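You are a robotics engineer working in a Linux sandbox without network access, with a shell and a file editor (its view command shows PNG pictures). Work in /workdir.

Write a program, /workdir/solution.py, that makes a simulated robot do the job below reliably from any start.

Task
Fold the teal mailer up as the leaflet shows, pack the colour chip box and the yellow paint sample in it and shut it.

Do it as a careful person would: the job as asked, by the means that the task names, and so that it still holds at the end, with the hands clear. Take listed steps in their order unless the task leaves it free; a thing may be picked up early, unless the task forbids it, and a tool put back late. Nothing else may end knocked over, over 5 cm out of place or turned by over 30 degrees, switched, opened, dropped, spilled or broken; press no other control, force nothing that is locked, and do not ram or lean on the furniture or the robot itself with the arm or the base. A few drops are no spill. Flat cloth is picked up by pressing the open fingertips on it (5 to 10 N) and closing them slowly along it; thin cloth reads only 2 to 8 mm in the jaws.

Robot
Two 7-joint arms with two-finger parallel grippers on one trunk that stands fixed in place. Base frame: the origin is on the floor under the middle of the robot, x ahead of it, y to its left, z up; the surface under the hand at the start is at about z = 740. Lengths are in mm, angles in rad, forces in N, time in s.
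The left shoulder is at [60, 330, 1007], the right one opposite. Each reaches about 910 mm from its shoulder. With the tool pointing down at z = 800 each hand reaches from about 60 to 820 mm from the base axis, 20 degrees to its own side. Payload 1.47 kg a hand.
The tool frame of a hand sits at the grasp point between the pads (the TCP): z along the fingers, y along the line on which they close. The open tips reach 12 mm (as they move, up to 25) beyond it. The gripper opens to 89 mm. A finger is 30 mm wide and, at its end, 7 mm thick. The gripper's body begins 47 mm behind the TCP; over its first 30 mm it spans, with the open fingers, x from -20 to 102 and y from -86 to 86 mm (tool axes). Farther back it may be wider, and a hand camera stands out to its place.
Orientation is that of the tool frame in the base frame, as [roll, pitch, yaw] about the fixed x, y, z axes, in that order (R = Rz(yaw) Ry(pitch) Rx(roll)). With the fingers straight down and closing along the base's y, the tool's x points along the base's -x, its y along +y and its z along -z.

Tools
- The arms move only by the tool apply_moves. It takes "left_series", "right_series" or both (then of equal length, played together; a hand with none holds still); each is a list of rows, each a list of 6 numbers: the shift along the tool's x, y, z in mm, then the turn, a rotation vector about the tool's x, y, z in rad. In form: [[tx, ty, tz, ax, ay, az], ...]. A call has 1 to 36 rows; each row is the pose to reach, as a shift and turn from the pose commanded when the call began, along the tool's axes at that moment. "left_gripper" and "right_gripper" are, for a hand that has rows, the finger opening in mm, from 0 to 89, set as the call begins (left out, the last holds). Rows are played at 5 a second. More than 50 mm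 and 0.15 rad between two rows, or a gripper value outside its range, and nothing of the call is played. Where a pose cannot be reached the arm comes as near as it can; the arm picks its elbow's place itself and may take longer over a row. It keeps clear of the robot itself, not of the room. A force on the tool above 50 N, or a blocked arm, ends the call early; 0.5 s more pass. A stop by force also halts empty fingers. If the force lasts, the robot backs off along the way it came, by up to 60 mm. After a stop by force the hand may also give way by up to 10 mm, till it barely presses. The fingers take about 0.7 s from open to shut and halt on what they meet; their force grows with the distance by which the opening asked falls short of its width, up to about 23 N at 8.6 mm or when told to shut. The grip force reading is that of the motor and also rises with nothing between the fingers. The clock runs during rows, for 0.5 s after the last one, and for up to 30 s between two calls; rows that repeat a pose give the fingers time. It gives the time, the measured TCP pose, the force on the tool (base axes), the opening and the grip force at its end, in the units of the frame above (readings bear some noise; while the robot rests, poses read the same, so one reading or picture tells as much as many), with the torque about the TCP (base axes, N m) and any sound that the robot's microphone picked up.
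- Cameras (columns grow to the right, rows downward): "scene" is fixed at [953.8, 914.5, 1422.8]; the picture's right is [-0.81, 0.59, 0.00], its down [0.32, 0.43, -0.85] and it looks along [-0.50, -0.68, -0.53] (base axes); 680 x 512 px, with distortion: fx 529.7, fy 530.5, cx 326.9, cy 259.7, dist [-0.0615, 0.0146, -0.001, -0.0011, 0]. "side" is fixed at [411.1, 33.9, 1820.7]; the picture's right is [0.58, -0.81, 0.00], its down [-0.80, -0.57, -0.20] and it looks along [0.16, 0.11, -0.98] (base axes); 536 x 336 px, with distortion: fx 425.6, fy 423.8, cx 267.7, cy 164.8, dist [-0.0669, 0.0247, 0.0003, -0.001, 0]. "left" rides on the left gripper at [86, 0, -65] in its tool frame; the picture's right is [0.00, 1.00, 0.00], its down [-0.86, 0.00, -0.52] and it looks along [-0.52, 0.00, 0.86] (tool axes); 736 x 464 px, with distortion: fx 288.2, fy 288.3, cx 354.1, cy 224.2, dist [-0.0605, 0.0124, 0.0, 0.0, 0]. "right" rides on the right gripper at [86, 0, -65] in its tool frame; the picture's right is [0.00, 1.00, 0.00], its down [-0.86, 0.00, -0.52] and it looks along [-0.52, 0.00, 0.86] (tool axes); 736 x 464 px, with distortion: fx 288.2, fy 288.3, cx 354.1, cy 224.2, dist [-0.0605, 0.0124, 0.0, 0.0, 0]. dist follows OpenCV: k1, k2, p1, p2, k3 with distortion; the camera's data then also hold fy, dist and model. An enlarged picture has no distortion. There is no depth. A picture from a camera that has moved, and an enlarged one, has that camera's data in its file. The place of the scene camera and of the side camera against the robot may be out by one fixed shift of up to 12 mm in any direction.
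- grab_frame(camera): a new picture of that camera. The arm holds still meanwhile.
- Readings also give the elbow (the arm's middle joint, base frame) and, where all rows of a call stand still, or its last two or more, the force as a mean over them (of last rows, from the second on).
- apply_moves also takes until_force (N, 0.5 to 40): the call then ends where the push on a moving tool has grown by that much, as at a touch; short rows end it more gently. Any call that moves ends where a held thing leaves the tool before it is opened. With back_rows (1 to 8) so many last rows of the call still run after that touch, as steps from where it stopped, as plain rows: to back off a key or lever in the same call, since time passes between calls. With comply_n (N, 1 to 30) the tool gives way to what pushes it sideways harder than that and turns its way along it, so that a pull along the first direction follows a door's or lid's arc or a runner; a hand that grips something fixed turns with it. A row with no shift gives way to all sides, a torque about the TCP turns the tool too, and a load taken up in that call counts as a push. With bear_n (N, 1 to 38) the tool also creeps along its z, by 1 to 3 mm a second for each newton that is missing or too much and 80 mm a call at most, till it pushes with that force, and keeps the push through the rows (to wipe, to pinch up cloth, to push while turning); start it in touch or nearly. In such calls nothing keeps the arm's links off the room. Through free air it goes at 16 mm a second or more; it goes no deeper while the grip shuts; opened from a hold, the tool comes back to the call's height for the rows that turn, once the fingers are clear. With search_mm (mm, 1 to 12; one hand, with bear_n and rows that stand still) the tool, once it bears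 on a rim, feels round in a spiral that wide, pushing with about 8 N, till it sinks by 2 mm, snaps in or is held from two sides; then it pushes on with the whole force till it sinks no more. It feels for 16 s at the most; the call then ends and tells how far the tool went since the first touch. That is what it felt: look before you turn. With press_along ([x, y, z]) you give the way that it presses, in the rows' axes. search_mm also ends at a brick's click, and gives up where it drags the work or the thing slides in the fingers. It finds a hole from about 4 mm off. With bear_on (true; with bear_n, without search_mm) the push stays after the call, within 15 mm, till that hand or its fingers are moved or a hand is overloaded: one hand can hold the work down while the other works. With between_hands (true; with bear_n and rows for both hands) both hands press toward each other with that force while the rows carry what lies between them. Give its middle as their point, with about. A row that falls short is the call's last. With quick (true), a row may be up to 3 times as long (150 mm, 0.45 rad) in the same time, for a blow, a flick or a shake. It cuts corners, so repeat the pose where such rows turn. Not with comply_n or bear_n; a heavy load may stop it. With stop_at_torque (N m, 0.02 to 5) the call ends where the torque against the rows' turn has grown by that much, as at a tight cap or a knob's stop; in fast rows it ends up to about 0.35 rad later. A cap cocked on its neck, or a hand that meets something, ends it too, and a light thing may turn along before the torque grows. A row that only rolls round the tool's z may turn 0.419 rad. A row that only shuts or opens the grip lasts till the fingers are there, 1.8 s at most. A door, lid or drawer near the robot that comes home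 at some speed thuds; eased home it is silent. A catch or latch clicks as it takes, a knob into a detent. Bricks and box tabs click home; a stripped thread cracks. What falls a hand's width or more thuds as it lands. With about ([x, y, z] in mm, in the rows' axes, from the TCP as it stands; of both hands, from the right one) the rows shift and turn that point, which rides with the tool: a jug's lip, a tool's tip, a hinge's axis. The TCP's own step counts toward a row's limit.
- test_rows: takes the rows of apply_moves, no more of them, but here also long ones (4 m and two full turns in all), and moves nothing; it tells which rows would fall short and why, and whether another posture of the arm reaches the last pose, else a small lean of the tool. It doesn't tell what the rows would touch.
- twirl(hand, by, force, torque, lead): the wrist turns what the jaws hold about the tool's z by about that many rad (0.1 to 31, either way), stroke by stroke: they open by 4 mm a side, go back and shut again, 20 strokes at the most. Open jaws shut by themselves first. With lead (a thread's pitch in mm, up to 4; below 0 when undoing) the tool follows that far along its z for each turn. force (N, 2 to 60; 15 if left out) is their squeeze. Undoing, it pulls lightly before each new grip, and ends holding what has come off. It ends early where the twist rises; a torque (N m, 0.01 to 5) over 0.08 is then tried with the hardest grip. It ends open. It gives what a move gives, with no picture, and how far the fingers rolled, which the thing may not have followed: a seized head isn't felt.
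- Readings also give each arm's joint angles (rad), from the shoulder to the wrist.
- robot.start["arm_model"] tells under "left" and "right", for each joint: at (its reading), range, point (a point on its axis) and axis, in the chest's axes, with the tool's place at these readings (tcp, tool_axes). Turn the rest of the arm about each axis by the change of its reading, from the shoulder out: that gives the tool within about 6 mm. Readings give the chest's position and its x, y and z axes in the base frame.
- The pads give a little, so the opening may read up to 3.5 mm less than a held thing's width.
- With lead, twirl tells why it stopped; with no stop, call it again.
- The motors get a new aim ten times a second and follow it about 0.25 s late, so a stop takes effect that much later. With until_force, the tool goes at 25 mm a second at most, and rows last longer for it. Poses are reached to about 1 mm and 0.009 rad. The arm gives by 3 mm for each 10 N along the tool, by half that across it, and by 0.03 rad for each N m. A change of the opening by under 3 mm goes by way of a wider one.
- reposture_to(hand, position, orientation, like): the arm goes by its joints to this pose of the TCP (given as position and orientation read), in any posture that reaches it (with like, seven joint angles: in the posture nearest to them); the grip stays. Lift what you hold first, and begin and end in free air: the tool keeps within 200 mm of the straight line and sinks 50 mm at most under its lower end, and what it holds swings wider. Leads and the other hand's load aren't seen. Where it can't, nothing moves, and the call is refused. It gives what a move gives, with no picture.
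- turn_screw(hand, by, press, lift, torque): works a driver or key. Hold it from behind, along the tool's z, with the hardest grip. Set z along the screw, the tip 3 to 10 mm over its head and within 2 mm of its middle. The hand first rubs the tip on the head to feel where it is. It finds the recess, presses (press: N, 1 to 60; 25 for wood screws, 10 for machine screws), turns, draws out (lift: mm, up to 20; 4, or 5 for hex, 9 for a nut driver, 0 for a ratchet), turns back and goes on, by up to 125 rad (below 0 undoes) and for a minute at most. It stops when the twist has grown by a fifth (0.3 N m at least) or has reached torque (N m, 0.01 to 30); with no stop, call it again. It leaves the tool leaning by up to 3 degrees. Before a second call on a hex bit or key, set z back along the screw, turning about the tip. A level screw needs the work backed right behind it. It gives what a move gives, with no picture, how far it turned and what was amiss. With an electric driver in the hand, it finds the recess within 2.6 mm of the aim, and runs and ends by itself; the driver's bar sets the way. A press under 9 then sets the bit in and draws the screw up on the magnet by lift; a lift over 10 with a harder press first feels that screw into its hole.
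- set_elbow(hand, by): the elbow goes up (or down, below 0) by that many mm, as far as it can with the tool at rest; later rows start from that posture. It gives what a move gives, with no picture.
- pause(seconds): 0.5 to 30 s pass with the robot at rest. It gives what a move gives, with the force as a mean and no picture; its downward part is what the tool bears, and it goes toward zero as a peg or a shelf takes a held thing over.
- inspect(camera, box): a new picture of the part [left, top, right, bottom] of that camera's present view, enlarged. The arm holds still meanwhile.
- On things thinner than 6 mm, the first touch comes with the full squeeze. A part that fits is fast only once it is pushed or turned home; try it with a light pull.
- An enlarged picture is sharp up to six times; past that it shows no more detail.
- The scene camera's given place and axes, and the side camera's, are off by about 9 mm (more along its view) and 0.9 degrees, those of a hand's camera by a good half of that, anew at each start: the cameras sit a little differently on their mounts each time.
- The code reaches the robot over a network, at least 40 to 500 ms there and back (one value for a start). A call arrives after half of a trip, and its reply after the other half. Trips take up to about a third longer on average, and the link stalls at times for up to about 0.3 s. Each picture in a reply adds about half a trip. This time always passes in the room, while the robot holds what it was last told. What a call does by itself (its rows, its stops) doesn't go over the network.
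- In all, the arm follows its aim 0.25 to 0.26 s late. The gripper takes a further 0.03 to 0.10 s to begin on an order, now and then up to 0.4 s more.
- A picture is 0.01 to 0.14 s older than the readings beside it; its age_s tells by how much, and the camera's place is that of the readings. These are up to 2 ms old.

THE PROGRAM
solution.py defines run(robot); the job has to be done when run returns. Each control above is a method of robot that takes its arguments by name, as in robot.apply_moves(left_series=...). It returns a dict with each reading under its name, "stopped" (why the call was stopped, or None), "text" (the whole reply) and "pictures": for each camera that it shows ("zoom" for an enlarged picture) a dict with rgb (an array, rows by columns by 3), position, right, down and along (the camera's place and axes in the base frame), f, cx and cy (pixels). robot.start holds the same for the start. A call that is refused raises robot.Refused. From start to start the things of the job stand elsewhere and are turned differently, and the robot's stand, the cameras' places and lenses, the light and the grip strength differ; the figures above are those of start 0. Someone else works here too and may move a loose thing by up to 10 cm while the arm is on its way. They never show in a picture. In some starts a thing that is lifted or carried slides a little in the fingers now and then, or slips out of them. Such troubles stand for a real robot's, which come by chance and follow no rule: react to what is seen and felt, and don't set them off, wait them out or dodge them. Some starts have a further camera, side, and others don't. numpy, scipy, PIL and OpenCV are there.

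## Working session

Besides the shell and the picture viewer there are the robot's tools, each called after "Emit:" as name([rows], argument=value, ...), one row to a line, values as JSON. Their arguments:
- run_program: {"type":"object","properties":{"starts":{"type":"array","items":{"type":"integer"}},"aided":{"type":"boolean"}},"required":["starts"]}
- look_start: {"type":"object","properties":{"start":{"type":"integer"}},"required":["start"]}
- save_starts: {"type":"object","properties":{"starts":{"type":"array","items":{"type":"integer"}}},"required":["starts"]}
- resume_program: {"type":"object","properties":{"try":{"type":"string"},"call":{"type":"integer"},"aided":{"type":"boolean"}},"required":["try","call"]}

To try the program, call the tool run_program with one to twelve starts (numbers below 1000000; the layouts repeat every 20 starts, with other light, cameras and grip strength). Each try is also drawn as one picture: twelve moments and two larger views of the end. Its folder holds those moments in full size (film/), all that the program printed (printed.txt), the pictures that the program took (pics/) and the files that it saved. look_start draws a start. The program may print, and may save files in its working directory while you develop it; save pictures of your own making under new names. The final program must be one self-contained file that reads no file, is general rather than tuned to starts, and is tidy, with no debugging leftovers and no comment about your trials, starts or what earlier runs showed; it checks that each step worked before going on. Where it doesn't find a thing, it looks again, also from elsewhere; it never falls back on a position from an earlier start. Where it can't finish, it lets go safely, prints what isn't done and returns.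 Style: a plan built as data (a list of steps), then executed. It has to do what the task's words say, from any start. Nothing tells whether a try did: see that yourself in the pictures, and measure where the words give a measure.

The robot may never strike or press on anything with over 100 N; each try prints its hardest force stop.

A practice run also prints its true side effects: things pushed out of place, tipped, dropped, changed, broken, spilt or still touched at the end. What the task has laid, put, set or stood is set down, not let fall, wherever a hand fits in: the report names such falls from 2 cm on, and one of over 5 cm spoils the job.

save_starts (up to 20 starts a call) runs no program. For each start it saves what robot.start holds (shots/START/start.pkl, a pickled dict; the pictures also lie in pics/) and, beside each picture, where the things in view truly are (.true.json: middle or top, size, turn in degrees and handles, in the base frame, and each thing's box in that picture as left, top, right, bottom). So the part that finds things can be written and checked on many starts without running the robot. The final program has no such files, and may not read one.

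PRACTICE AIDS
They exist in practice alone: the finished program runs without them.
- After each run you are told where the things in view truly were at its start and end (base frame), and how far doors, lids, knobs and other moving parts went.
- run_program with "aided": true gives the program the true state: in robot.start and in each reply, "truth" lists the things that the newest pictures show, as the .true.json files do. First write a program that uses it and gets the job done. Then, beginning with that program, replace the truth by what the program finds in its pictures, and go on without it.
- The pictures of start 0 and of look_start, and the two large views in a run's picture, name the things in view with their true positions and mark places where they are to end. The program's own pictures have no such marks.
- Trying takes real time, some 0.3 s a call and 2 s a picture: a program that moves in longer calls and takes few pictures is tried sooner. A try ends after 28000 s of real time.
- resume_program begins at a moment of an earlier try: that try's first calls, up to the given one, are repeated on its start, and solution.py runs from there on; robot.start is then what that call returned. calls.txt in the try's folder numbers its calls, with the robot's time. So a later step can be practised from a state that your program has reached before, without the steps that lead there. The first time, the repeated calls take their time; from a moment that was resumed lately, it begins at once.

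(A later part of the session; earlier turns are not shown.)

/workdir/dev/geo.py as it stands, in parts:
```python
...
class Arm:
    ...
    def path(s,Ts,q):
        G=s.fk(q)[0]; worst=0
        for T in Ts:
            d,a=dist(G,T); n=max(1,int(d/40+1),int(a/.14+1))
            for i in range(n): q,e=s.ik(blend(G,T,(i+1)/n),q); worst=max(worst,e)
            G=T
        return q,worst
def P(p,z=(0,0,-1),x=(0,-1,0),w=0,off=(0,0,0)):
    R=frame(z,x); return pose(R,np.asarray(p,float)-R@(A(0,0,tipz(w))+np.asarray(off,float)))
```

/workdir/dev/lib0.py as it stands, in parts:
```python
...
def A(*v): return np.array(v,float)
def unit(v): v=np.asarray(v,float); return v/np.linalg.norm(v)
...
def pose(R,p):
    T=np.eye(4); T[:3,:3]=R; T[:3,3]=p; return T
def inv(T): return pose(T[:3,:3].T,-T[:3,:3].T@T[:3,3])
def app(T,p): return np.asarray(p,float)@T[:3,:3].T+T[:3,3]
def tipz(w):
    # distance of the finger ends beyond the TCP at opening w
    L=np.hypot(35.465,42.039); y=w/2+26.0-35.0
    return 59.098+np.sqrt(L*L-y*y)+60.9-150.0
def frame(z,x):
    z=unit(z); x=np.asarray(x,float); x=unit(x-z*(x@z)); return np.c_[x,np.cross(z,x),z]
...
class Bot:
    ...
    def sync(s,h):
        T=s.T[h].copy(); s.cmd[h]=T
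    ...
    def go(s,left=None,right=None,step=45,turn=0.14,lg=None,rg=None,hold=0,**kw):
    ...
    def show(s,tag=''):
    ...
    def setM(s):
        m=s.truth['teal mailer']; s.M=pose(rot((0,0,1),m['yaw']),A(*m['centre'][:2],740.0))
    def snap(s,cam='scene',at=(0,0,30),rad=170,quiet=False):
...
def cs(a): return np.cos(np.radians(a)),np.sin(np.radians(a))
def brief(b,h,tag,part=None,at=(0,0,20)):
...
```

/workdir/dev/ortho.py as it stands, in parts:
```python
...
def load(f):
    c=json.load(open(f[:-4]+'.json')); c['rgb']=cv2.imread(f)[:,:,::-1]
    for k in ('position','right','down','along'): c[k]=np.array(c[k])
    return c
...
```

```bash
cd /workdir; ls; ls dev runs; cat dev/lib0.py
```

```text
dev
pics
runs
shots
solution.py
start0
v
dev:
geo.py
lib0.py
mk.sh
ortho.py
p.sh
sheet.py

runs:
002_start5
003_start17
004_start13
005_start13
006_start9
007_start9
008_start9
009_start9
010_start9
011_start9
012_start9
013_start9
import numpy as np, pickle, time
from scipy.spatial.transform import Rotation as Ro
np.set_printoptions(precision=1, suppress=True, linewidth=160)
def A(*v): return np.array(v,float)
def unit(v): v=np.asarray(v,float); return v/np.linalg.norm(v)
def rot(axis,deg): return Ro.from_rotvec(unit(axis)*np.radians(deg)).as_matrix()
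def pose(R,p):
    T=np.eye(4); T[:3,:3]=R; T[:3,3]=p; return T
def inv(T): return pose(T[:3,:3].T,-T[:3,:3].T@T[:3,3])
def app(T,p): return np.asarray(p,float)@T[:3,:3].T+T[:3,3]
def tipz(w):
    # distance of the finger ends beyond the TCP at opening w
    L=np.hypot(35.465,42.039); y=w/2+26.0-35.0
    return 59.098+np.sqrt(L*L-y*y)+60.9-150.0
def frame(z,x):
    z=unit(z); x=np.asarray(x,float); x=unit(x-z*(x@z)); return np.c_[x,np.cross(z,x),z]
def blend(a,b,s,pt=(0,0,0)):
    rv=Ro.from_matrix(a[:3,:3].T@b[:3,:3]).as_rotvec(); R=a[:3,:3]@Ro.from_rotvec(rv*s).as_matrix()
    p=app(a,pt)*(1-s)+app(b,pt)*s
    return pose(R,p-R@np.asarray(pt,float))
def dist(a,b):
    return np.linalg.norm(a[:3,3]-b[:3,3]), np.linalg.norm(Ro.from_matrix(a[:3,:3].T@b[:3,:3]).as_rotvec())
class Bot:
    def __init__(s,robot):
        s.robot=robot; s.r=robot.start; s.n=0; s.T={}; s.cmd={}; s.truth={}; s.M=np.eye(4); s.cam=robot.start.get('pictures',{}).get('scene')
        if 'left_position' not in s.r:
            s.r=robot.pause(seconds=0.5)
        s.take(s.r)
        for h in ('left','right'): s.cmd[h]=s.T[h].copy()
    def take(s,r):
        if 'left_position' in r:
            s.r=r
            for h in ('left','right'):
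                s.T[h]=pose(Ro.from_euler('xyz',r[h+'_orientation']).as_matrix(),r[h+'_position'])
        if r.get('truth'):
            tr=r['truth']; tr=tr['things'] if isinstance(tr,dict) else tr
            s.truth={t['name']:t for t in tr}
        return r
    def F(s,h): return np.array(s.r.get(h+'_mean force',s.r[h+'_force']),float)
    def sync(s,h):
        T=s.T[h].copy(); s.cmd[h]=T
    def rows(s,h,Ts):
        I=inv(s.cmd[h]); out=[]
        for T in Ts:
            D=I@T; out.append([float(x) for x in np.r_[D[:3,3],Ro.from_matrix(D[:3,:3]).as_rotvec()]])
        return out
    def go(s,left=None,right=None,step=45,turn=0.14,lg=None,rg=None,hold=0,**kw):
        way={h:([w] if isinstance(w,np.ndarray) else list(w)) for h,w in (('left',left),('right',right)) if w is not None}
        for h,g in (('left',lg),('right',rg)):
            if g is not None and h not in way: way[h]=[s.cmd[h]]
        K=max(len(w) for w in way.values())
        for h in way: way[h]=[s.cmd[h]]+way[h]+[way[h][-1]]*(K-len(way[h]))
        ser={h:[] for h in way}
        for k in range(K):
            n=1
            for h in way:
                d,a=dist(way[h][k],way[h][k+1]); n=max(n,int(np.ceil(d/step-1e-6)),int(np.ceil(a/turn-1e-6)))
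            for h in way: ser[h]+=[blend(way[h][k],way[h][k+1],(i+1)/n) for i in range(n)]
        for h in way: ser[h]+=[ser[h][-1]]*hold
        N=len(next(iter(ser.values())))
        for i in range(0,N,36):
            args=dict(kw)
            for h in ser: args[h+'_series']=s.rows(h,ser[h][i:i+36])
            if i==0:
                if lg is not None: args['left_gripper']=float(lg)
                if rg is not None: args['right_gripper']=float(rg)
            r=s.take(s.robot.apply_moves(**args))
            for ln in r['text'].split('\n'):
                if not ln.startswith(('left_','right_','chest','time_s','stopped','truth')) and 'allow a turn' not in ln:
                    print('  NOTE:',ln[:200])
                    if 'out of reach' in ln: raise SystemExit
            if r['stopped']:
                print('  STOP:',r['stopped'][:70])
                for h in ser: s.sync(h)
                return r
            for h in ser: s.cmd[h]=ser[h][min(i+35,N-1)].copy()
        return r
    def settle(s,h,n=1):
        want=s.cmd[h].copy()
        for i in range(n):
            s.sync(h); s.go(**{h:want})
    def show(s,tag=''):
        I=inv(s.M); o=f"[{tag}] t={s.r['time_s']}"
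        for h in ('left','right'):
            w=s.r[h+'_gripper_width']; tip=app(s.T[h],(0,0,tipz(max(w,0))))
            e=s.T[h][:3,3]-s.cmd[h][:3,3]
            o+=f" | {h[0].upper()} tip{app(I,tip)} e{I[:3,:3]@e} F{I[:3,:3]@s.F(h)} w{w}"
        print(o)
        for k in s.r:
            if k in ('sound','sounds') or 'sound' in k or 'heard' in k: print('   SOUND',s.r[k])
    def angles(s):
        o=''
        for k,t in s.truth.items():
            if 'now' in t and abs(t['now'])>2: o+=f" {k[12:]}={t['now']:.0f};"
        m=s.truth.get('teal mailer')
        if m: o+=f" BASE {app(inv(s.M),m['centre'])} yaw {m['yaw']} tilt {m['tilt']}"
        print('    ',o)
    def setM(s):
        m=s.truth['teal mailer']; s.M=pose(rot((0,0,1),m['yaw']),A(*m['centre'][:2],740.0))
    def snap(s,cam='scene',at=(0,0,30),rad=170,quiet=False):
        c=s.cams[cam] if hasattr(s,'cams') else s.cam
        d=app(s.M,at)-c['position']; z=d@c['along']
        u=c['cx']+c['f']*(d@c['right'])/z; v=c['cy']+c['f']*(d@c['down'])/z; k=c['f']*rad/z
        H,W=c['rgb'].shape[:2]
        box=[int(max(0,u-k)),int(max(0,v-k*.75)),int(min(W,u+k)),int(min(H,v+k*.75))]
        r=s.take(s.robot.inspect(camera=cam,box=box))
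        if not quiet: s.angles()
        return r
    def P(s,p,z=(0,0,-1),x=(0,-1,0),w=0,off=(0,0,0)):
        # tool pose with the point (finger ends + off) at p of the mailer frame
        R=frame(z,x); q=A(0,0,tipz(w))+np.asarray(off,float)
        return s.M@pose(R,np.asarray(p,float)-R@q)
def cs(a): return np.cos(np.radians(a)),np.sin(np.radians(a))
def brief(b,h,tag,part=None,at=(0,0,20)):
    I=inv(b.M); w=b.r[h+'_gripper_width']; tip=app(b.T[h],(0,0,tipz(max(w,0))))
    o=f"{tag} {app(I,tip)} F{np.round(I[:3,:3]@b.F(h),2).tolist()}"
    if part:
        b.snap(at=at,quiet=True)
        for p in part.split(','):
            t=b.truth.get('teal mailer '+p); o+=f" {p}={t['now'] if t else '?'}"
    print(o)
```

```bash
cd /workdir; cat dev/geo.py; cat dev/mk.sh dev/p.sh dev/sheet.py; tail -n 60 solution.py
```

```text
import numpy as np, cv2, pickle, sys
sys.path.insert(0,'/workdir/dev')
from lib0 import *
def obox(c,h,R=np.eye(3)): return (np.asarray(R,float),np.asarray(c,float),np.asarray(h,float))
def link(a,b,hx,r):
    a=np.asarray(a,float); b=np.asarray(b,float); z=unit(b-a); R=frame(z,(1,0,0) if abs(z[0])<.9 and abs(z[1])>1e-6 else (0,1,0))
    return obox((a+b)/2,(hx,r,np.linalg.norm(b-a)/2+r*.5),R)
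def hand(w):
    t=tipz(w); B={}
    for s,n in ((1,'+'),(-1,'-')):
        B['pad'+n]=obox((0,s*(w/2+2),t-19),(15,2,19))
        B['plate'+n]=obox((0,s*(w/2+4),t-20.3),(15,3,18.8))
        B['rib'+n]=obox((0,s*(w/2+9.5),t-26.5),(8.5,3.5,18.5))
        j=A(0,s*(w/2+26),t-61); piv=A(0,s*(w/2+11),t-46)
        B['fj'+n]=link(piv,j,9,6)
        B['ink'+n]=link(piv,(0,s*20,-76),13,6)
        d=j[1:]*[s,1]-[35,-90.9]; a=np.arctan2(d[1],d[0])-np.arctan2(42.039,35.465)
        e=np.array([35,-90.9])+np.array([[np.cos(a),-np.sin(a)],[np.sin(a),np.cos(a)]])@[45.5,25]
        E=A(0,s*e[0],e[1])
        B['ok1'+n]=link(j,E,6,6); B['ok2'+n]=link(E,(0,s*35,-90.9),6,6)
    B['body1']=obox((3.5,0,-62),(26,50,18)); B['body2']=obox((1.5,0,-97),(31,50,18)); B['body3']=obox((0,0,-132),(36,47,18))
    B['black']=obox((-44,0,-97.5),(12,17,20))
    B['cam']=obox((90,0,-81),(13,13,13),rot((0,1,0),-31))
    B['rod']=link((35,0,-120),(82,0,-91),5,5)
    for k in (0,30,60): B[f'wrist{k}']=obox((0,0,-215),(41,11,65),rot((0,0,1),k)); B[f'wristb{k}']=obox((0,0,-215),(11,41,65),rot((0,0,1),k))
    B['conn']=obox((0,-45,-160),(10,8,10))
    return B
def hand_at(T,w): return {k:(T[:3,:3]@R,app(T,c),h) for k,(R,c,h) in hand(w).items()}
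def box_pts(bx,d=5):
    R,c,h=bx; g=[np.linspace(-v,v,max(2,int(2*v/d)+1)) for v in h]
    P=np.stack(np.meshgrid(*g,indexing='ij'),-1).reshape(-1,3); P=P[(np.abs(np.abs(P)-h)<1e-6).any(1)]
    return P@R.T+c
def sdf(bx,P):
    R,c,h=bx; q=np.abs((P-c)@R)-h
def near(H,P):
    d={k:sdf(b,P).min() for k,b in H.items()}; k=min(d,key=d.get); return d[k],k
def hand_hand(H1,H2):
    best=(1e9,)
    for k,b in H1.items():
        if min(np.linalg.norm(b[1]-o[1])-np.linalg.norm(b[2])-np.linalg.norm(o[2]) for o in H2.values())>best[0]: continue
        d,k2=near(H2,box_pts(b,10))
        if d<best[0]: best=(d,k,k2)
    return best
arc=[(71.7+49.8*np.sin(a)/np.sin(1.25),112+41*(1-np.cos(a))/(1-np.cos(1.25))) for a in np.linspace(0,1.25,7)]
cor=[(47+20*np.cos(a),241.5+20*np.sin(a)) for a in np.linspace(0,np.pi/2,5)]
mir=lambda p:[(-x,y) for x,y in p]
PAN={'base':(None,None,None,[(-83,-51.5),(83,-51.5),(83,51.5),(-83,51.5)]),
 'front wall':('base',(0,-51.5),(-1,0),[(-79.7,-51.5),(79.7,-51.5),(79.7,-109.3),(-79.7,-109.3)]),
 'back wall':('base',(0,51.5),(1,0),[(-79.7,51.5),(79.7,51.5),(79.7,110),(-79.7,110)]),
 'lid':('back wall',(0,110),(1,0),[(-71.7,110),(71.7,110),(71.7,209),(-71.7,209)]),
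 'tuck flap':('lid',(0,209),(1,0),[(67,209)]+cor+mir(cor[::-1])+[(-67,209)])}
for s,n in ((1,'right '),(-1,'left ')):
    m=lambda p:[(s*x,y) for x,y in p]
    ear=[(79.7,54.5),(123,54.5),(126,57.5),(126,92),(104,107),(79.7,107)]
    PAN[n+'back ear']=('back wall',(s*79.7,0),(0,-s),m(ear))
    PAN[n+'front ear']=('front wall',(s*79.7,0),(0,-s),m([(x,-y) for x,y in ear]))
    PAN[n+'outer wall']=('base',(s*83,0),(0,-s),m([(83,-52.5),(141.5,-52.5),(141.5,52.5),(83,52.5)]))
    PAN[n+'wall top']=(n+'outer wall',(s*141.5,0),(0,-s),m([(141.5,-48),(148.5,-48),(148.5,48),(141.5,48)]))
    PAN[n+'inner wall']=(n+'wall top',(s*148.5,0),(0,-s),m([(148.5,-48),(204,-45),(204,-8.5),(207.5,-8.5),(207.5,8.5),(204,8.5),(204,45),(148.5,48)]))
    PAN[n+'lid wing']=('lid',(s*71.7,0),(0,-s),m(arc+[(121.5,185),(71.7,202)]))
def _pts(poly,d=3):
    p=np.array(poly,float); out=[]
    for a,b in zip(p,np.roll(p,-1,0)):
        out.append(np.linspace(a,b,max(2,int(np.linalg.norm(b-a)/1.5))))
    g=np.stack(np.meshgrid(np.arange(p[:,0].min(),p[:,0].max(),d),np.arange(p[:,1].min(),p[:,1].max(),d)),-1).reshape(-1,2)
    out.append(np.array([q for q in g if cv2.pointPolygonTest(p.astype(np.float32),tuple(map(float,q)),False)>0]).reshape(-1,2))
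    q=np.vstack(out); return np.c_[q,np.full(len(q),1.5)]
PTS={k:_pts(v[3]) for k,v in PAN.items()}
def panels(ang):
    T={}
    for k,(par,piv,ax,poly) in PAN.items():
        if par is None: T[k]=np.eye(4); continue
        a=ang.get(k,ang.get(k.replace('left ','').replace('right ',''),0))
        R=rot((*ax,0),a); p=A(*piv,1.5); T[k]=T[par]@pose(R,p-R@p)
    return T
def clear(T,w,ang,lim=8):
    H=hand_at(T,w); o={}
    for k,Tp in panels(ang).items():
        d,part=near(H,app(Tp,PTS[k])); d-=1.5
        if d<lim: o[k]=f'{d:.1f}:{part}'
    z=min((c[2]-np.abs(R[2])@h,k) for k,(R,c,h) in H.items() if k[:3] not in('pad','pla','rib'))
    if z[0]<lim: o['table']=f'{z[0]:.1f}:{z[1]}'
    return o
def draw(hands,ang,views=((0,0),(90,0),(0,90)),size=420,scale=0.9,centre=(0,30,100)):
    faces=[]
    for k,T in panels(ang).items():
        faces.append((app(T,np.c_[np.array(PAN[k][3]),np.full(len(PAN[k][3]),1.5)]),(150,160,40)))
    for i,(T,w) in enumerate(hands):
        for k,(R,c,h) in hand_at(T,w).items():
            for ax in range(3):
                for s in (-1,1):
                    u,v=[a for a in range(3) if a!=ax]; q=np.zeros((4,3)); q[:,ax]=s*h[ax]; q[:,u]=h[u]*np.array([1,1,-1,-1]); q[:,v]=h[v]*np.array([1,-1,-1,1])
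                    faces.append((q@R.T+c,((200,200,255),(255,210,200))[i] if k[:4] in('body','wris') else (90,90,90)))
    ims=[]
    for az,el in views:
        r=rot((0,0,1),az)@A(1,0,0); f=rot((0,0,1),az)@rot((1,0,0),-el)@A(0,1,0); u=np.cross(r,f)
        im=np.full((size,size,3),255,np.uint8)
        for q,col in sorted(faces,key=lambda a:-(a[0]@f).mean()):
            d=q-centre; p=np.c_[size/2+scale*d@r,size/2-scale*d@u]; p=np.round(p*8).astype(np.int32)
            cv2.fillPoly(im,[p],col,cv2.LINE_AA,3); cv2.polylines(im,[p],True,(0,0,0),1,cv2.LINE_AA,3)
        ims.append(im)
    return np.hstack(ims)
_m=pickle.load(open('/workdir/shots/0/start.pkl','rb'))['arm_model']
class Arm:
    def __init__(s,h):
        m=_m[h]; s.at=np.array(m['at']); s.pt=np.array(m['point'])+[0,0,1007]; s.ax=np.array([unit(a) for a in m['axis']]); s.lim=np.array(m['range'])
        s.T0=pose(np.array(m['tool_axes']).T,np.array(m['tcp'])+[0,0,1007]); s.h=h
    def fk(s,q):
        G=np.eye(4); P=[];X=[]
        for i in range(7):
            P.append(app(G,s.pt[i])); X.append(G[:3,:3]@s.ax[i])
            R=Ro.from_rotvec(s.ax[i]*(q[i]-s.at[i])).as_matrix(); G=G@pose(R,s.pt[i]-R@s.pt[i])
        return G@s.T0,np.array(P),np.array(X)
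    def ik(s,T,q,n=40):
        q=np.array(q,float)
        for i in range(n):
            G,P,X=s.fk(q); e=np.r_[(T[:3,3]-G[:3,3])/300,Ro.from_matrix(T[:3,:3]@G[:3,:3].T).as_rotvec()]
            if np.linalg.norm(e)<5e-4: break
            J=np.vstack([np.cross(X,G[:3,3]-P).T/300,X.T]); fr=np.ones(7)
            for k in range(2):
                Jf=J*fr; dq=Jf.T@np.linalg.solve(Jf@Jf.T+1e-4*np.eye(6),e); bad=((q+dq<s.lim[:,0])|(q+dq>s.lim[:,1]))
                if not bad.any(): break
                fr[bad]=0
            dq*=min(1,0.3/np.abs(dq).max()); q=np.clip(q+dq,s.lim[:,0],s.lim[:,1])
        return q,np.linalg.norm(e)
    def path(s,Ts,q):
        G=s.fk(q)[0]; worst=0
        for T in Ts:
            d,a=dist(G,T); n=max(1,int(d/40+1),int(a/.14+1))
            for i in range(n): q,e=s.ik(blend(G,T,(i+1)/n),q); worst=max(worst,e)
            G=T
        return q,worst
def P(p,z=(0,0,-1),x=(0,-1,0),w=0,off=(0,0,0)):
    R=frame(z,x); return pose(R,np.asarray(p,float)-R@(A(0,0,tipz(w))+np.asarray(off,float)))
#!/bin/bash
cat /workdir/dev/lib0.py > /workdir/solution.py; cat >> /workdir/solution.py
#!/bin/bash
d=$(ls -dt /workdir/runs/* | head -1); echo $d; grep -v -E '^(left_|right_|chest|time_s)' $d/printed.txt | cut -c1-260
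import sys,glob
from PIL import Image, ImageDraw
import os
# usage: sheet.py run|last pattern cols width [idx...]
run=sys.argv[1]
if run=='last': run=sorted(glob.glob('/workdir/runs/*'),key=os.path.getmtime)[-1]
else: run=glob.glob('/workdir/runs/'+run+'*')[0]
pat=sys.argv[2]; cols=int(sys.argv[3]); w=int(sys.argv[4])
fs=sorted(glob.glob(run+'/pics/*'+pat+'*.png')) if pat!='film' else sorted(glob.glob(run+'/film/*.png'))
if len(sys.argv)>5: fs=[fs[int(i)] for i in sys.argv[5:]]
ims=[Image.open(f).convert('RGB') for f in fs]
h=max(int(i.height*w/i.width) for i in ims)
rows=(len(ims)+cols-1)//cols
W=Image.new('RGB',(cols*w,rows*h))
for k,(i,f) in enumerate(zip(ims,fs)):
    j=i.resize((w,int(i.height*w/i.width)),Image.LANCZOS); ImageDraw.Draw(j).text((4,4),f'{k}:'+os.path.basename(f)[:-4],fill=(255,255,0))
    W.paste(j,((k%cols)*w,(k//cols)*h))
W.save('/workdir/v/a.jpg',quality=90); print(run,len(fs),W.size)
        for h in ('left','right'):
            w=s.r[h+'_gripper_width']; tip=app(s.T[h],(0,0,tipz(max(w,0))))
            e=s.T[h][:3,3]-s.cmd[h][:3,3]
            o+=f" | {h[0].upper()} tip{app(I,tip)} e{I[:3,:3]@e} F{I[:3,:3]@s.F(h)} w{w}"
        print(o)
        for k in s.r:
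            if k in ('sound','sounds') or 'sound' in k or 'heard' in k: print('   SOUND',s.r[k])
    def angles(s):
        o=''
        for k,t in s.truth.items():
            if 'now' in t and abs(t['now'])>2: o+=f" {k[12:]}={t['now']:.0f};"
        m=s.truth.get('teal mailer')
        if m: o+=f" BASE {app(inv(s.M),m['centre'])} yaw {m['yaw']} tilt {m['tilt']}"
        print('    ',o)
    def setM(s):
        m=s.truth['teal mailer']; s.M=pose(rot((0,0,1),m['yaw']),A(*m['centre'][:2],740.0))
    def snap(s,cam='scene',at=(0,0,30),rad=170,quiet=False):
        c=s.cams[cam] if hasattr(s,'cams') else s.cam
        d=app(s.M,at)-c['position']; z=d@c['along']
        u=c['cx']+c['f']*(d@c['right'])/z; v=c['cy']+c['f']*(d@c['down'])/z; k=c['f']*rad/z
        H,W=c['rgb'].shape[:2]
        box=[int(max(0,u-k)),int(max(0,v-k*.75)),int(min(W,u+k)),int(min(H,v+k*.75))]
        r=s.take(s.robot.inspect(camera=cam,box=box))
        if not quiet: s.angles()
        return r
    def P(s,p,z=(0,0,-1),x=(0,-1,0),w=0,off=(0,0,0)):
        # tool pose with the point (finger ends + off) at p of the mailer frame
        R=frame(z,x); q=A(0,0,tipz(w))+np.asarray(off,float)
        return s.M@pose(R,np.asarray(p,float)-R@q)
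def cs(a): return np.cos(np.radians(a)),np.sin(np.radians(a))
def brief(b,h,tag,part=None,at=(0,0,20)):
    I=inv(b.M); w=b.r[h+'_gripper_width']; tip=app(b.T[h],(0,0,tipz(max(w,0))))
    o=f"{tag} {app(I,tip)} F{np.round(I[:3,:3]@b.F(h),2).tolist()}"
    if part:
        b.snap(at=at,quiet=True)
        for p in part.split(','):
            t=b.truth.get('teal mailer '+p); o+=f" {p}={t['now'] if t else '?'}"
    print(o)
def run(robot):
    b=Bot(robot); b.setM()
    D=lambda z: b.P((0,0,z),x=(0.3,-1,0),w=80)
    b.go(left=D(60),right=pose(frame((1,0,-1),(1,0,1)),(350,-250,950)) if 0 else None,lg=80)
    b.go(left=D(8)); b.sync('left'); b.go(left=D(-2),hold=2); b.show('press')
    M0=b.M.copy(); b.M=pose(rot((0,0,1),-90),(445,0,740))
    b.go(left=D(-2),step=10,turn=0.05,hold=2); b.show('dragged')
    b.go(left=D(60)); b.snap(); b.setM()
    L=lambda z: b.P((-40,22,z),z=(0.6,0,-1),x=(1,0,0),off=(-15,0,0))
    def face(a,r=48,dz=0):
        c,s=cs(a); return b.P((45,-51.5-r*c-1.5*s,1.5+r*s-1.5*c+dz),z=(0,1,-1),x=(0,1,1),off=(15*max(-1,min(1,(135-a)/10)),0,0))
    b.go(left=L(60),lg=0,right=b.P((150,-100,200),x=(1,0.2,0)),rg=0)
    b.go(right=b.P((100,-140,150),x=(0,1,0)))
    b.go(left=L(8),right=[face(0,75,40),face(0,75,-10)]); b.sync('left'); b.sync('right')
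    b.go(left=L(-4),right=face(0,48,-12),hold=2); b.show('down')
    b.snap(at=(0,-60,20))
    for a in (0,10,20,30,45,60):
        b.go(right=face(a),step=8,hold=3); brief(b,'right',a,'front wall',(0,-60,20))
    for a in (90,110,130,145,160):
        b.go(right=[face(k) for k in range(60,a+1,5)],hold=4); brief(b,'right',a,'front wall',(0,-60,20))
        b.go(right=[face(k) for k in range(a,29,-10)],hold=2); brief(b,'right','off','front wall',(0,-60,20))
    b.angles()
```

View /workdir/start0/pics/000_scene.png

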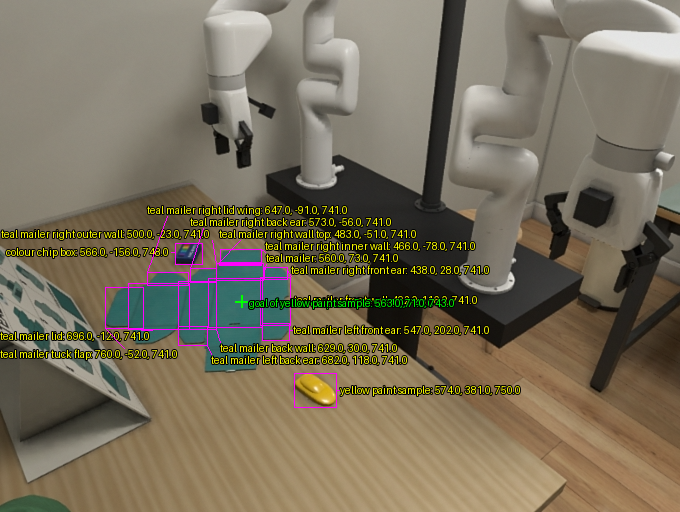

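```bash
cd /workdir; ls v; ls shots/9 shots/9/pics; python3 -c "
import json;d=json.load(open('shots/9/pics/000_scene.true.json'));print(json.dumps(d)[:3500])"
```

```text
a.jpg
b.jpg
scene0.jpg
scene1.jpg
shots/9:
pics
start.pkl

shots/9/pics:
000_left.json
000_left.png
000_left.true.json
000_right.json
000_right.png
000_right.true.json
000_scene.json
000_scene.png
000_scene.true.json
000_side.json
000_side.png
000_side.true.json
{"time_s": 0.0, "things": [{"name": "teal mailer", "centre": [504.0, 56.0, 741.0], "size": [166.0, 103.0, 3.0], "yaw": -100.0, "tilt": 0, "foot_top_z": [740.0, 743.0], "box": [279, 234, 385, 320]}, {"name": "colour chip box", "centre": [534.0, -185.0, 748.0], "size": [70.0, 45.0, 17.0], "yaw": -107.0, "tilt": 0, "foot_top_z": [740.0, 757.0], "box": [226, 354, 278, 403]}, {"name": "teal mailer inside", "top": [508.0, 55.0, 743.0], "size": [122.0, 76.0], "yaw": -100.0}, {"name": "yellow paint sample", "centre": [611.0, 310.0, 750.0], "size": [76.0, 40.0, 20.0], "yaw": 91.0, "tilt": 0, "foot_top_z": [740.0, 760.0], "box": [439, 208, 470, 238]}, {"name": "teal mailer left inner wall", "centre": [536.0, 231.0, 741.0], "handles": [[540.0, 252.0, 741.0]], "moves": "turns", "axis": [0.98, -0.18, 0.0], "pivot": [531.0, 203.0, 741.0], "now": -0.0, "shut_open": [90.0, 0.0], "box": [375, 205, 429, 249]}, {"name": "teal mailer left wall top", "centre": [531.0, 199.0, 741.0], "moves": "turns", "axis": [0.98, -0.18, 0.0], "pivot": [530.0, 196.0, 741.0], "now": -0.0, "shut_open": [90.0, 0.0], "box": [373, 218, 409, 251]}, {"name": "teal mailer left front ear", "centre": [445.0, 171.0, 741.0], "handles": [[451.0, 187.0, 741.0]], "moves": "turns", "axis": [0.98, -0.18, 0.0], "pivot": [438.0, 149.0, 741.0], "now": -0.0, "shut_open": [90.0, 0.0], "box": [329, 210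, 363, 234]}, {"name": "teal mailer right inner wall", "centre": [472.0, -119.0, 741.0], "handles": [[468.0, -140.0, 741.0]], "moves": "turns", "axis": [-0.98, 0.18, 0.0], "pivot": [477.0, -91.0, 741.0], "now": -0.0, "shut_open": [90.0, 0.0], "box": [225, 301, 284, 359]}, {"name": "teal mailer left outer wall", "centre": [525.0, 167.0, 741.0], "moves": "turns", "axis": [0.98, -0.18, 0.0], "pivot": [519.0, 138.0, 741.0], "now": -0.0, "shut_open": [90.0, 0.0], "box": [349, 219, 408, 268]}, {"name": "teal mailer right wall top", "centre": [478.0, -87.0, 741.0], "moves": "turns", "axis": [-0.98, 0.18, 0.0], "pivot": [479.0, -84.0, 741.0], "now": -0.0, "shut_open": [90.0, 0.0], "box": [250, 300, 287, 341]}, {"name": "teal mailer right outer wall", "centre": [484.0, -55.0, 741.0], "moves": "turns", "axis": [-0.98, 0.18, 0.0], "pivot": [489.0, -26.0, 741.0], "now": -0.0, "shut_open": [90.0, 0.0], "box": [252, 281, 315, 340]}, {"name": "teal mailer right front ear", "centre": [407.0, -30.0, 741.0], "handles": [[408.0, -48.0, 741.0]], "moves": "turns", "axis": [-0.98, 0.18, 0.0], "pivot": [409.0, -8.0, 741.0], "now": -0.0, "shut_open": [90.0, 0.0], "box": [246, 260, 279, 292]}, {"name": "teal mailer right back ear", "centre": [564.0, -59.0, 741.0], "handles": [[557.0, -75.0, 741.0]], "moves": "turns", "axis": [-0.98, 0.18, 0.0], "pivot": [570.0, -37.0, 741.0], "now": 0.0, "shut_open": [90.0, 0.0], "box": [297, 320, 337, 351]}, {"name": "teal mailer left back ear", "centre": [601.0, 142.0, 741.0], "handles": [[600.0, 160.0, 741.0]], "moves": "turns", "axis": [0.98, -0.18, 0.0], "pivot": [599.0, 120.0, 741.0], "now": 0.0, "shut_open": [90.0, 0.0], "box": [385, 258, 417, 289]}, {"name": "teal mailer front wall", "centre": [425.0, 71.0, 741.0], "moves": "turns", "axis": [0.18, 0.98,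 0.0], "pivot": [454.0, 65.0, 741.0], "now": 0.0, "shut_open": [90.0, 0.0], "box": [262, 217, 347, 280]}, {"name": "teal mailer right lid wing", "centre": [645.0, -65.0, 741.0], "handles": [[652.0, -87.0, 741.0]], "moves": "turns", "axis": [-0.98, 0.18, 0.0], "pivot": [647.0, -44.0, 741.0], "now": 0.0, "shut_open": [90.0, 0.0], "box"
```

```bash
cd /workdir; cat >> dev/lib0.py <<'EOF'
SH={'left':A(60,330,1007),'right':A(60,-330,1007)}
def tilt_of(z):
    ax=np.cross((0,0,-1),z); n=np.linalg.norm(ax)
    return np.zeros(3) if n<1e-9 else ax/n*np.arctan2(n,-z[2])
def spin_of(h,T):
    x=Ro.from_rotvec(-tilt_of(T[:3,2])).apply(T[:3,0]); d=app(T,(0,0,-250))-SH[h]; a0=np.arctan2(d[1],d[0])
    return a0+(np.arctan2(x[1],x[0])-a0+np.pi)%(2*np.pi)-np.pi
def swing(h,a,b):
    ta,tb=tilt_of(a[:3,2]),tilt_of(b[:3,2]); sa,sb=spin_of(h,a),spin_of(h,b)
    n=int(max(1,np.ceil((abs(sb-sa)+np.linalg.norm(tb-ta))/0.14),np.ceil(np.linalg.norm(a[:3,3]-b[:3,3])/45)))
    out=[]
    for u in np.arange(1,n+1)/n:
        s=sa+(sb-sa)*u; out.append(pose(Ro.from_rotvec(ta+(tb-ta)*u).as_matrix()@frame((0,0,-1),(np.cos(s),np.sin(s),0)),a[:3,3]*(1-u)+b[:3,3]*u))
    return out
def up(T,d):
    T=T.copy(); T[2,3]+=d; return T
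def travel(b,h,T,z=900,g=None):
    a=b.cmd[h]; a2=up(a,max(0,z-a[2,3])); T2=up(T,max(0,z-T[2,3]))
    return b.go(**{h:[a2]+swing(h,a2,T2)+[T],h[0]+'g':g},turn=0.149,step=49)
def touch(b,h,T,n=2.0):
    r=b.go(**{h:T},step=2,until_force=n); b.sync(h); return r
def bear(b,h,n=12,along=(0,0,-1),rows=4):
    T=b.cmd[h]; r=b.go(**{h:[T]*rows},bear_n=n,bear_on=True,press_along=[float(v) for v in T[:3,:3].T@unit(along)]); b.sync(h); return r
def where(b,h,off=(0,0,0)):
    return app(inv(b.M)@b.T[h],A(0,0,tipz(max(0,b.r[h+'_gripper_width'])))+off)
EOF
python3 - <<'EOF'
import sys; sys.path.insert(0,'/workdir/dev')
from geo import *
for h in ('left','right'): print(np.round(Arm(h).lim.T,2).tolist())
EOF
dev/mk.sh <<'EOF'
def run(robot):
    b=Bot(robot); b.setM()
    L=lambda z: b.P((-45,-20,z),z=(0.6,0,-1),x=(1,0,0),off=(-15,0,0))
    L=lambda z: b.P((-45,-20,z),z=(0.6,0,-1),x=(-1,0,0),off=(15,0,0))
    travel(b,'left',L(15),g=0); touch(b,'left',L(-3)); bear(b,'left',12); b.show('hold')
    w=40
    def S(y,z,t=15,w=w): 
        c,s=cs(t); return b.P((45,y,z),z=(0,s,-c),x=(1,0,0),w=w,off=(0,w/2,0))
    travel(b,'right',S(-115,12),g=w); touch(b,'right',S(-115,-4)); p=where(b,'right',(0,w/2,0)); print('table',p); z0=p[2]+0.3
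    touch(b,'right',S(-104,z0),2.0); p=where(b,'right',(0,w/2,0)); print('edge',p); b.show('edge')
    r=-51.5-p[1]-2
    def arc(a,r):
        c,s=cs(a); return S(-51.5-r*c,z0+r*s)
    for a in (0,3,6,10,20,30):
        b.go(right=arc(a,r),step=3,hold=2); brief(b,'right',a,'front wall',(0,-60,20))
    def pin(a,r,w):
        c,s=cs(a); return b.P((45,-51.5-r*c,1.5+r*s),z=(0,c,-s),x=(1,0,0),w=w)
    b.go(right=[arc(45,r-4),arc(60,r-8),arc(75,r-12),pin(90,35,w)@pose(np.eye(3),(0,-w/2+1.5,0))],step=8,hold=2); brief(b,'right',90,'front wall',(0,-60,20))
    b.go(right=pin(90,25,0),rg=0,step=5,hold=4); b.show('pinch')
    travel(b,'left',b.P((-200,-20,150),x=(-1,0,0)))
    for a in (100,110,120,130):
        b.go(right=pin(a,25,0),turn=0.05,hold=2); brief(b,'right',a,'front wall',(0,-30,20))
    b.go(right=[pin(a,25,0) for a in (120,110,100,90,80)],turn=0.1,hold=2); b.go(rg=40,hold=2); b.snap()
EOF
```

```text
[[-3.05, -2.02, -3.05, -0.05, -3.05, -1.66, -3.05], [3.05, 2.06, 3.05, 3.16, 3.05, 3.11, 3.05]]
[[-3.05, -2.02, -3.05, -0.05, -3.05, -1.66, -3.05], [3.05, 2.06, 3.05, 3.16, 3.05, 3.11, 3.05]]
```

Emit:
run_program(starts=[9], aided=true)

```text
start 9: the program ran to its end; ended at 74 s after 35 calls; force stops 0; side effects: none; picture: runs/014_start9/film.png
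truly, at the start (base frame, mm): teal mailer middle [504.0, 56.0, 741.0], turned -100.0 degrees; colour chip box middle [534.0, -185.0, 748.0], turned -107.0 degrees; teal mailer inside top [508.0, 55.0, 743.0], turned -100.0 degrees; yellow paint sample middle [611.0, 310.0, 750.0], turned 91.0 degrees; teal mailer left inner wall middle [536.0, 231.0, 741.0], turned to -0.0 degrees (shut 90.0, open 0.0); teal mailer left wall top middle [531.0, 199.0, 741.0], turned to -0.0 degrees (shut 90.0, open 0.0); teal mailer left front ear middle [445.0, 171.0, 741.0], turned to -0.0 degrees (shut 90.0, open 0.0); teal mailer right inner wall middle [472.0, -119.0, 741.0], turned to -0.0 degrees (shut 90.0, open 0.0); teal mailer left outer wall middle [525.0, 167.0, 741.0], turned to -0.0 degrees (shut 90.0, open 0.0); teal mailer right wall top middle [478.0, -87.0, 741.0], turned to -0.0 degrees (shut 90.0, open 0.0); teal mailer right outer wall middle [484.0, -55.0, 741.0], turned to -0.0 degrees (shut 90.0, open 0.0); teal mailer right front ear middle [407.0, -30.0, 741.0], turned to -0.0 degrees (shut 90.0, open 0.0); teal mailer right back ear middle [564.0, -59.0, 741.0], turned to 0.0 degrees (shut 90.0, open 0.0); teal mailer left back ear middle [601.0, 142.0, 741.0], turned to 0.0 degrees (shut 90.0, open 0.0); teal mailer front wall middle [425.0, 71.0, 741.0], turned to 0.0 degrees (shut 90.0, open 0.0); teal mailer right lid wing middle [645.0, -65.0, 741.0], turned to 0.0 degrees (shut 90.0, open 0.0)
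truly, at the end (base frame, mm): teal mailer middle [505.0, 56.0, 742.0], turned -101.0 degrees; colour chip box middle [534.0, -185.0, 748.0], turned -107.0 degrees; teal mailer inside top [509.0, 55.0, 743.0], turned -101.0 degrees; yellow paint sample middle [611.0, 310.0, 750.0], turned 91.0 degrees; teal mailer front wall middle [426.0, 71.0, 742.0], turned to 0.0 degrees (shut 90.0, open 0.0); teal mailer right front ear middle [408.0, -30.0, 742.0], turned to 0.0 degrees (shut 90.0, open 0.0); teal mailer right outer wall middle [484.0, -55.0, 742.0], turned to 0.0 degrees (shut 90.0, open 0.0); teal mailer right wall top middle [478.0, -88.0, 742.0], turned to -0.0 degrees (shut 90.0, open 0.0); teal mailer right inner wall middle [473.0, -119.0, 742.0], turned to -0.0 degrees (shut 90.0, open 0.0); teal mailer back wall middle [585.0, 41.0, 741.0], turned to 0.0 degrees (shut 90.0, open 0.0); teal mailer left front ear middle [445.0, 171.0, 742.0], turned to 0.0 degrees (shut 90.0, open 0.0); teal mailer right back ear middle [565.0, -59.0, 741.0], turned to -0.0 degrees (shut 90.0, open 0.0); teal mailer left inner wall middle [538.0, 231.0, 742.0], turned to -0.0 degrees (shut 90.0, open 0.0); teal mailer left outer wall middle [526.0, 167.0, 742.0], turned to 0.0 degrees (shut 90.0, open 0.0); teal mailer left wall top middle [532.0, 199.0, 742.0], turned to -0.0 degrees (shut 90.0, open 0.0); teal mailer left back ear middle [602.0, 142.0, 742.0], turned to 0.0 degrees (shut 90.0, open 0.0)
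truly, parts that move: teal mailer left inner wall turns from 90 (shut) to 0 (open) degrees: -0 at the start, -0 to -0 on the way, -0 at the end; teal mailer left wall top turns from 90 (shut) to 0 (open) degrees: -0 at the start, -0 to -0 on the way, -0 at the end; teal mailer left front ear turns from 90 (shut) to 0 (open) degrees: -0 at the start, -0 to -0 on the way, 0 at the end; teal mailer right inner wall turns from 90 (shut) to 0 (open) degrees: -0 at the start, -0 to -0 on the way, -0 at the end; teal mailer left outer wall turns from 90 (shut) to 0 (open) degrees: -0 at the start, -0 to -0 on the way, 0 at the end; teal mailer right wall top turns from 90 (shut) to 0 (open) degrees: -0 at the start, -0 to -0 on the way, -0 at the end; teal mailer right outer wall turns from 90 (shut) to 0 (open) degrees: -0 at the start, -0 to -0 on the way, 0 at the end; teal mailer right front ear turns from 90 (shut) to 0 (open) degrees: -0 at the start, -0 to -0 on the way, 0 at the end
  STOP: stopped in row 8 (left hand): the force on the tool changed by as much
[hold] t=15.2 | L tip[-32.1 -19.8  10.2] e[0. 0. 0.] F[-0.9 -4.8 11.7] w0.0 | R tip[198.  -27.5 288.9] e[ 0.1 -0.3  0.1] F[-0.   0.   0.1] w88.8
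  STOP: stopped in row 8 (right hand): the force on the tool changed by as muc
table [  44.7 -115.3    1.6]
  STOP: stopped in row 5 (right hand): the force on the tool changed by as muc
edge [  44.9 -109.     2.9]
[edge] t=30.4 | L tip[-31.8 -19.1  10.3] e[0.3 0.8 0.1] F[ 0.  -3.6 11.4] w0.0 | R tip[ 45.  -89.7   8.1] e[0. 0. 0.] F[-0.2 -0.   1.4] w39.9
0 [ 45.  -89.2   7.8] F[0.51, -2.31, 5.5] front wall=0.0
3 [ 45.3 -87.7   9.1] F[0.1, -0.62, 0.53] front wall=0.0
6 [ 45.3 -87.9  11.3] F[0.17, 0.11, 0.11] front wall=0.0
10 [ 45.  -86.2  15.3] F[-0.33, -0.14, -0.09] front wall=0.0
20 [ 45.7 -85.   24.2] F[-0.03, -0.29, 0.24] front wall=0.0
30 [ 45.4 -80.2  33.5] F[0.05, 0.14, 0.14] front wall=0.0
90 [ 45.1 -33.5  35.4] F[-0.02, -0.0, -0.01] front wall=0.0
[pinch] t=53.1 | L tip[-32.  -18.7  10.4] e[0.1 1.  0.2] F[-0.6 -2.8 12.2] w0.0 | R tip[ 45.7 -51.8  25.9] e[ 0.8 -0.2 -0.6] F[ 0.  -0.  -0.2] w0.0
100 [ 44.  -47.5  25. ] F[0.04, -0.1, 0.3] front wall=0.0
110 [ 44.8 -42.8  23.4] F[0.08, -0.01, 0.27] front wall=0.0
120 [ 45.1 -38.1  21.9] F[0.32, -0.14, 0.07] front wall=0.0
130 [ 45.  -35.4  18.9] F[0.25, 0.05, -0.33] front wall=0.0
      BASE [-0.2  1.   2. ] yaw -101.0 tilt 0
```

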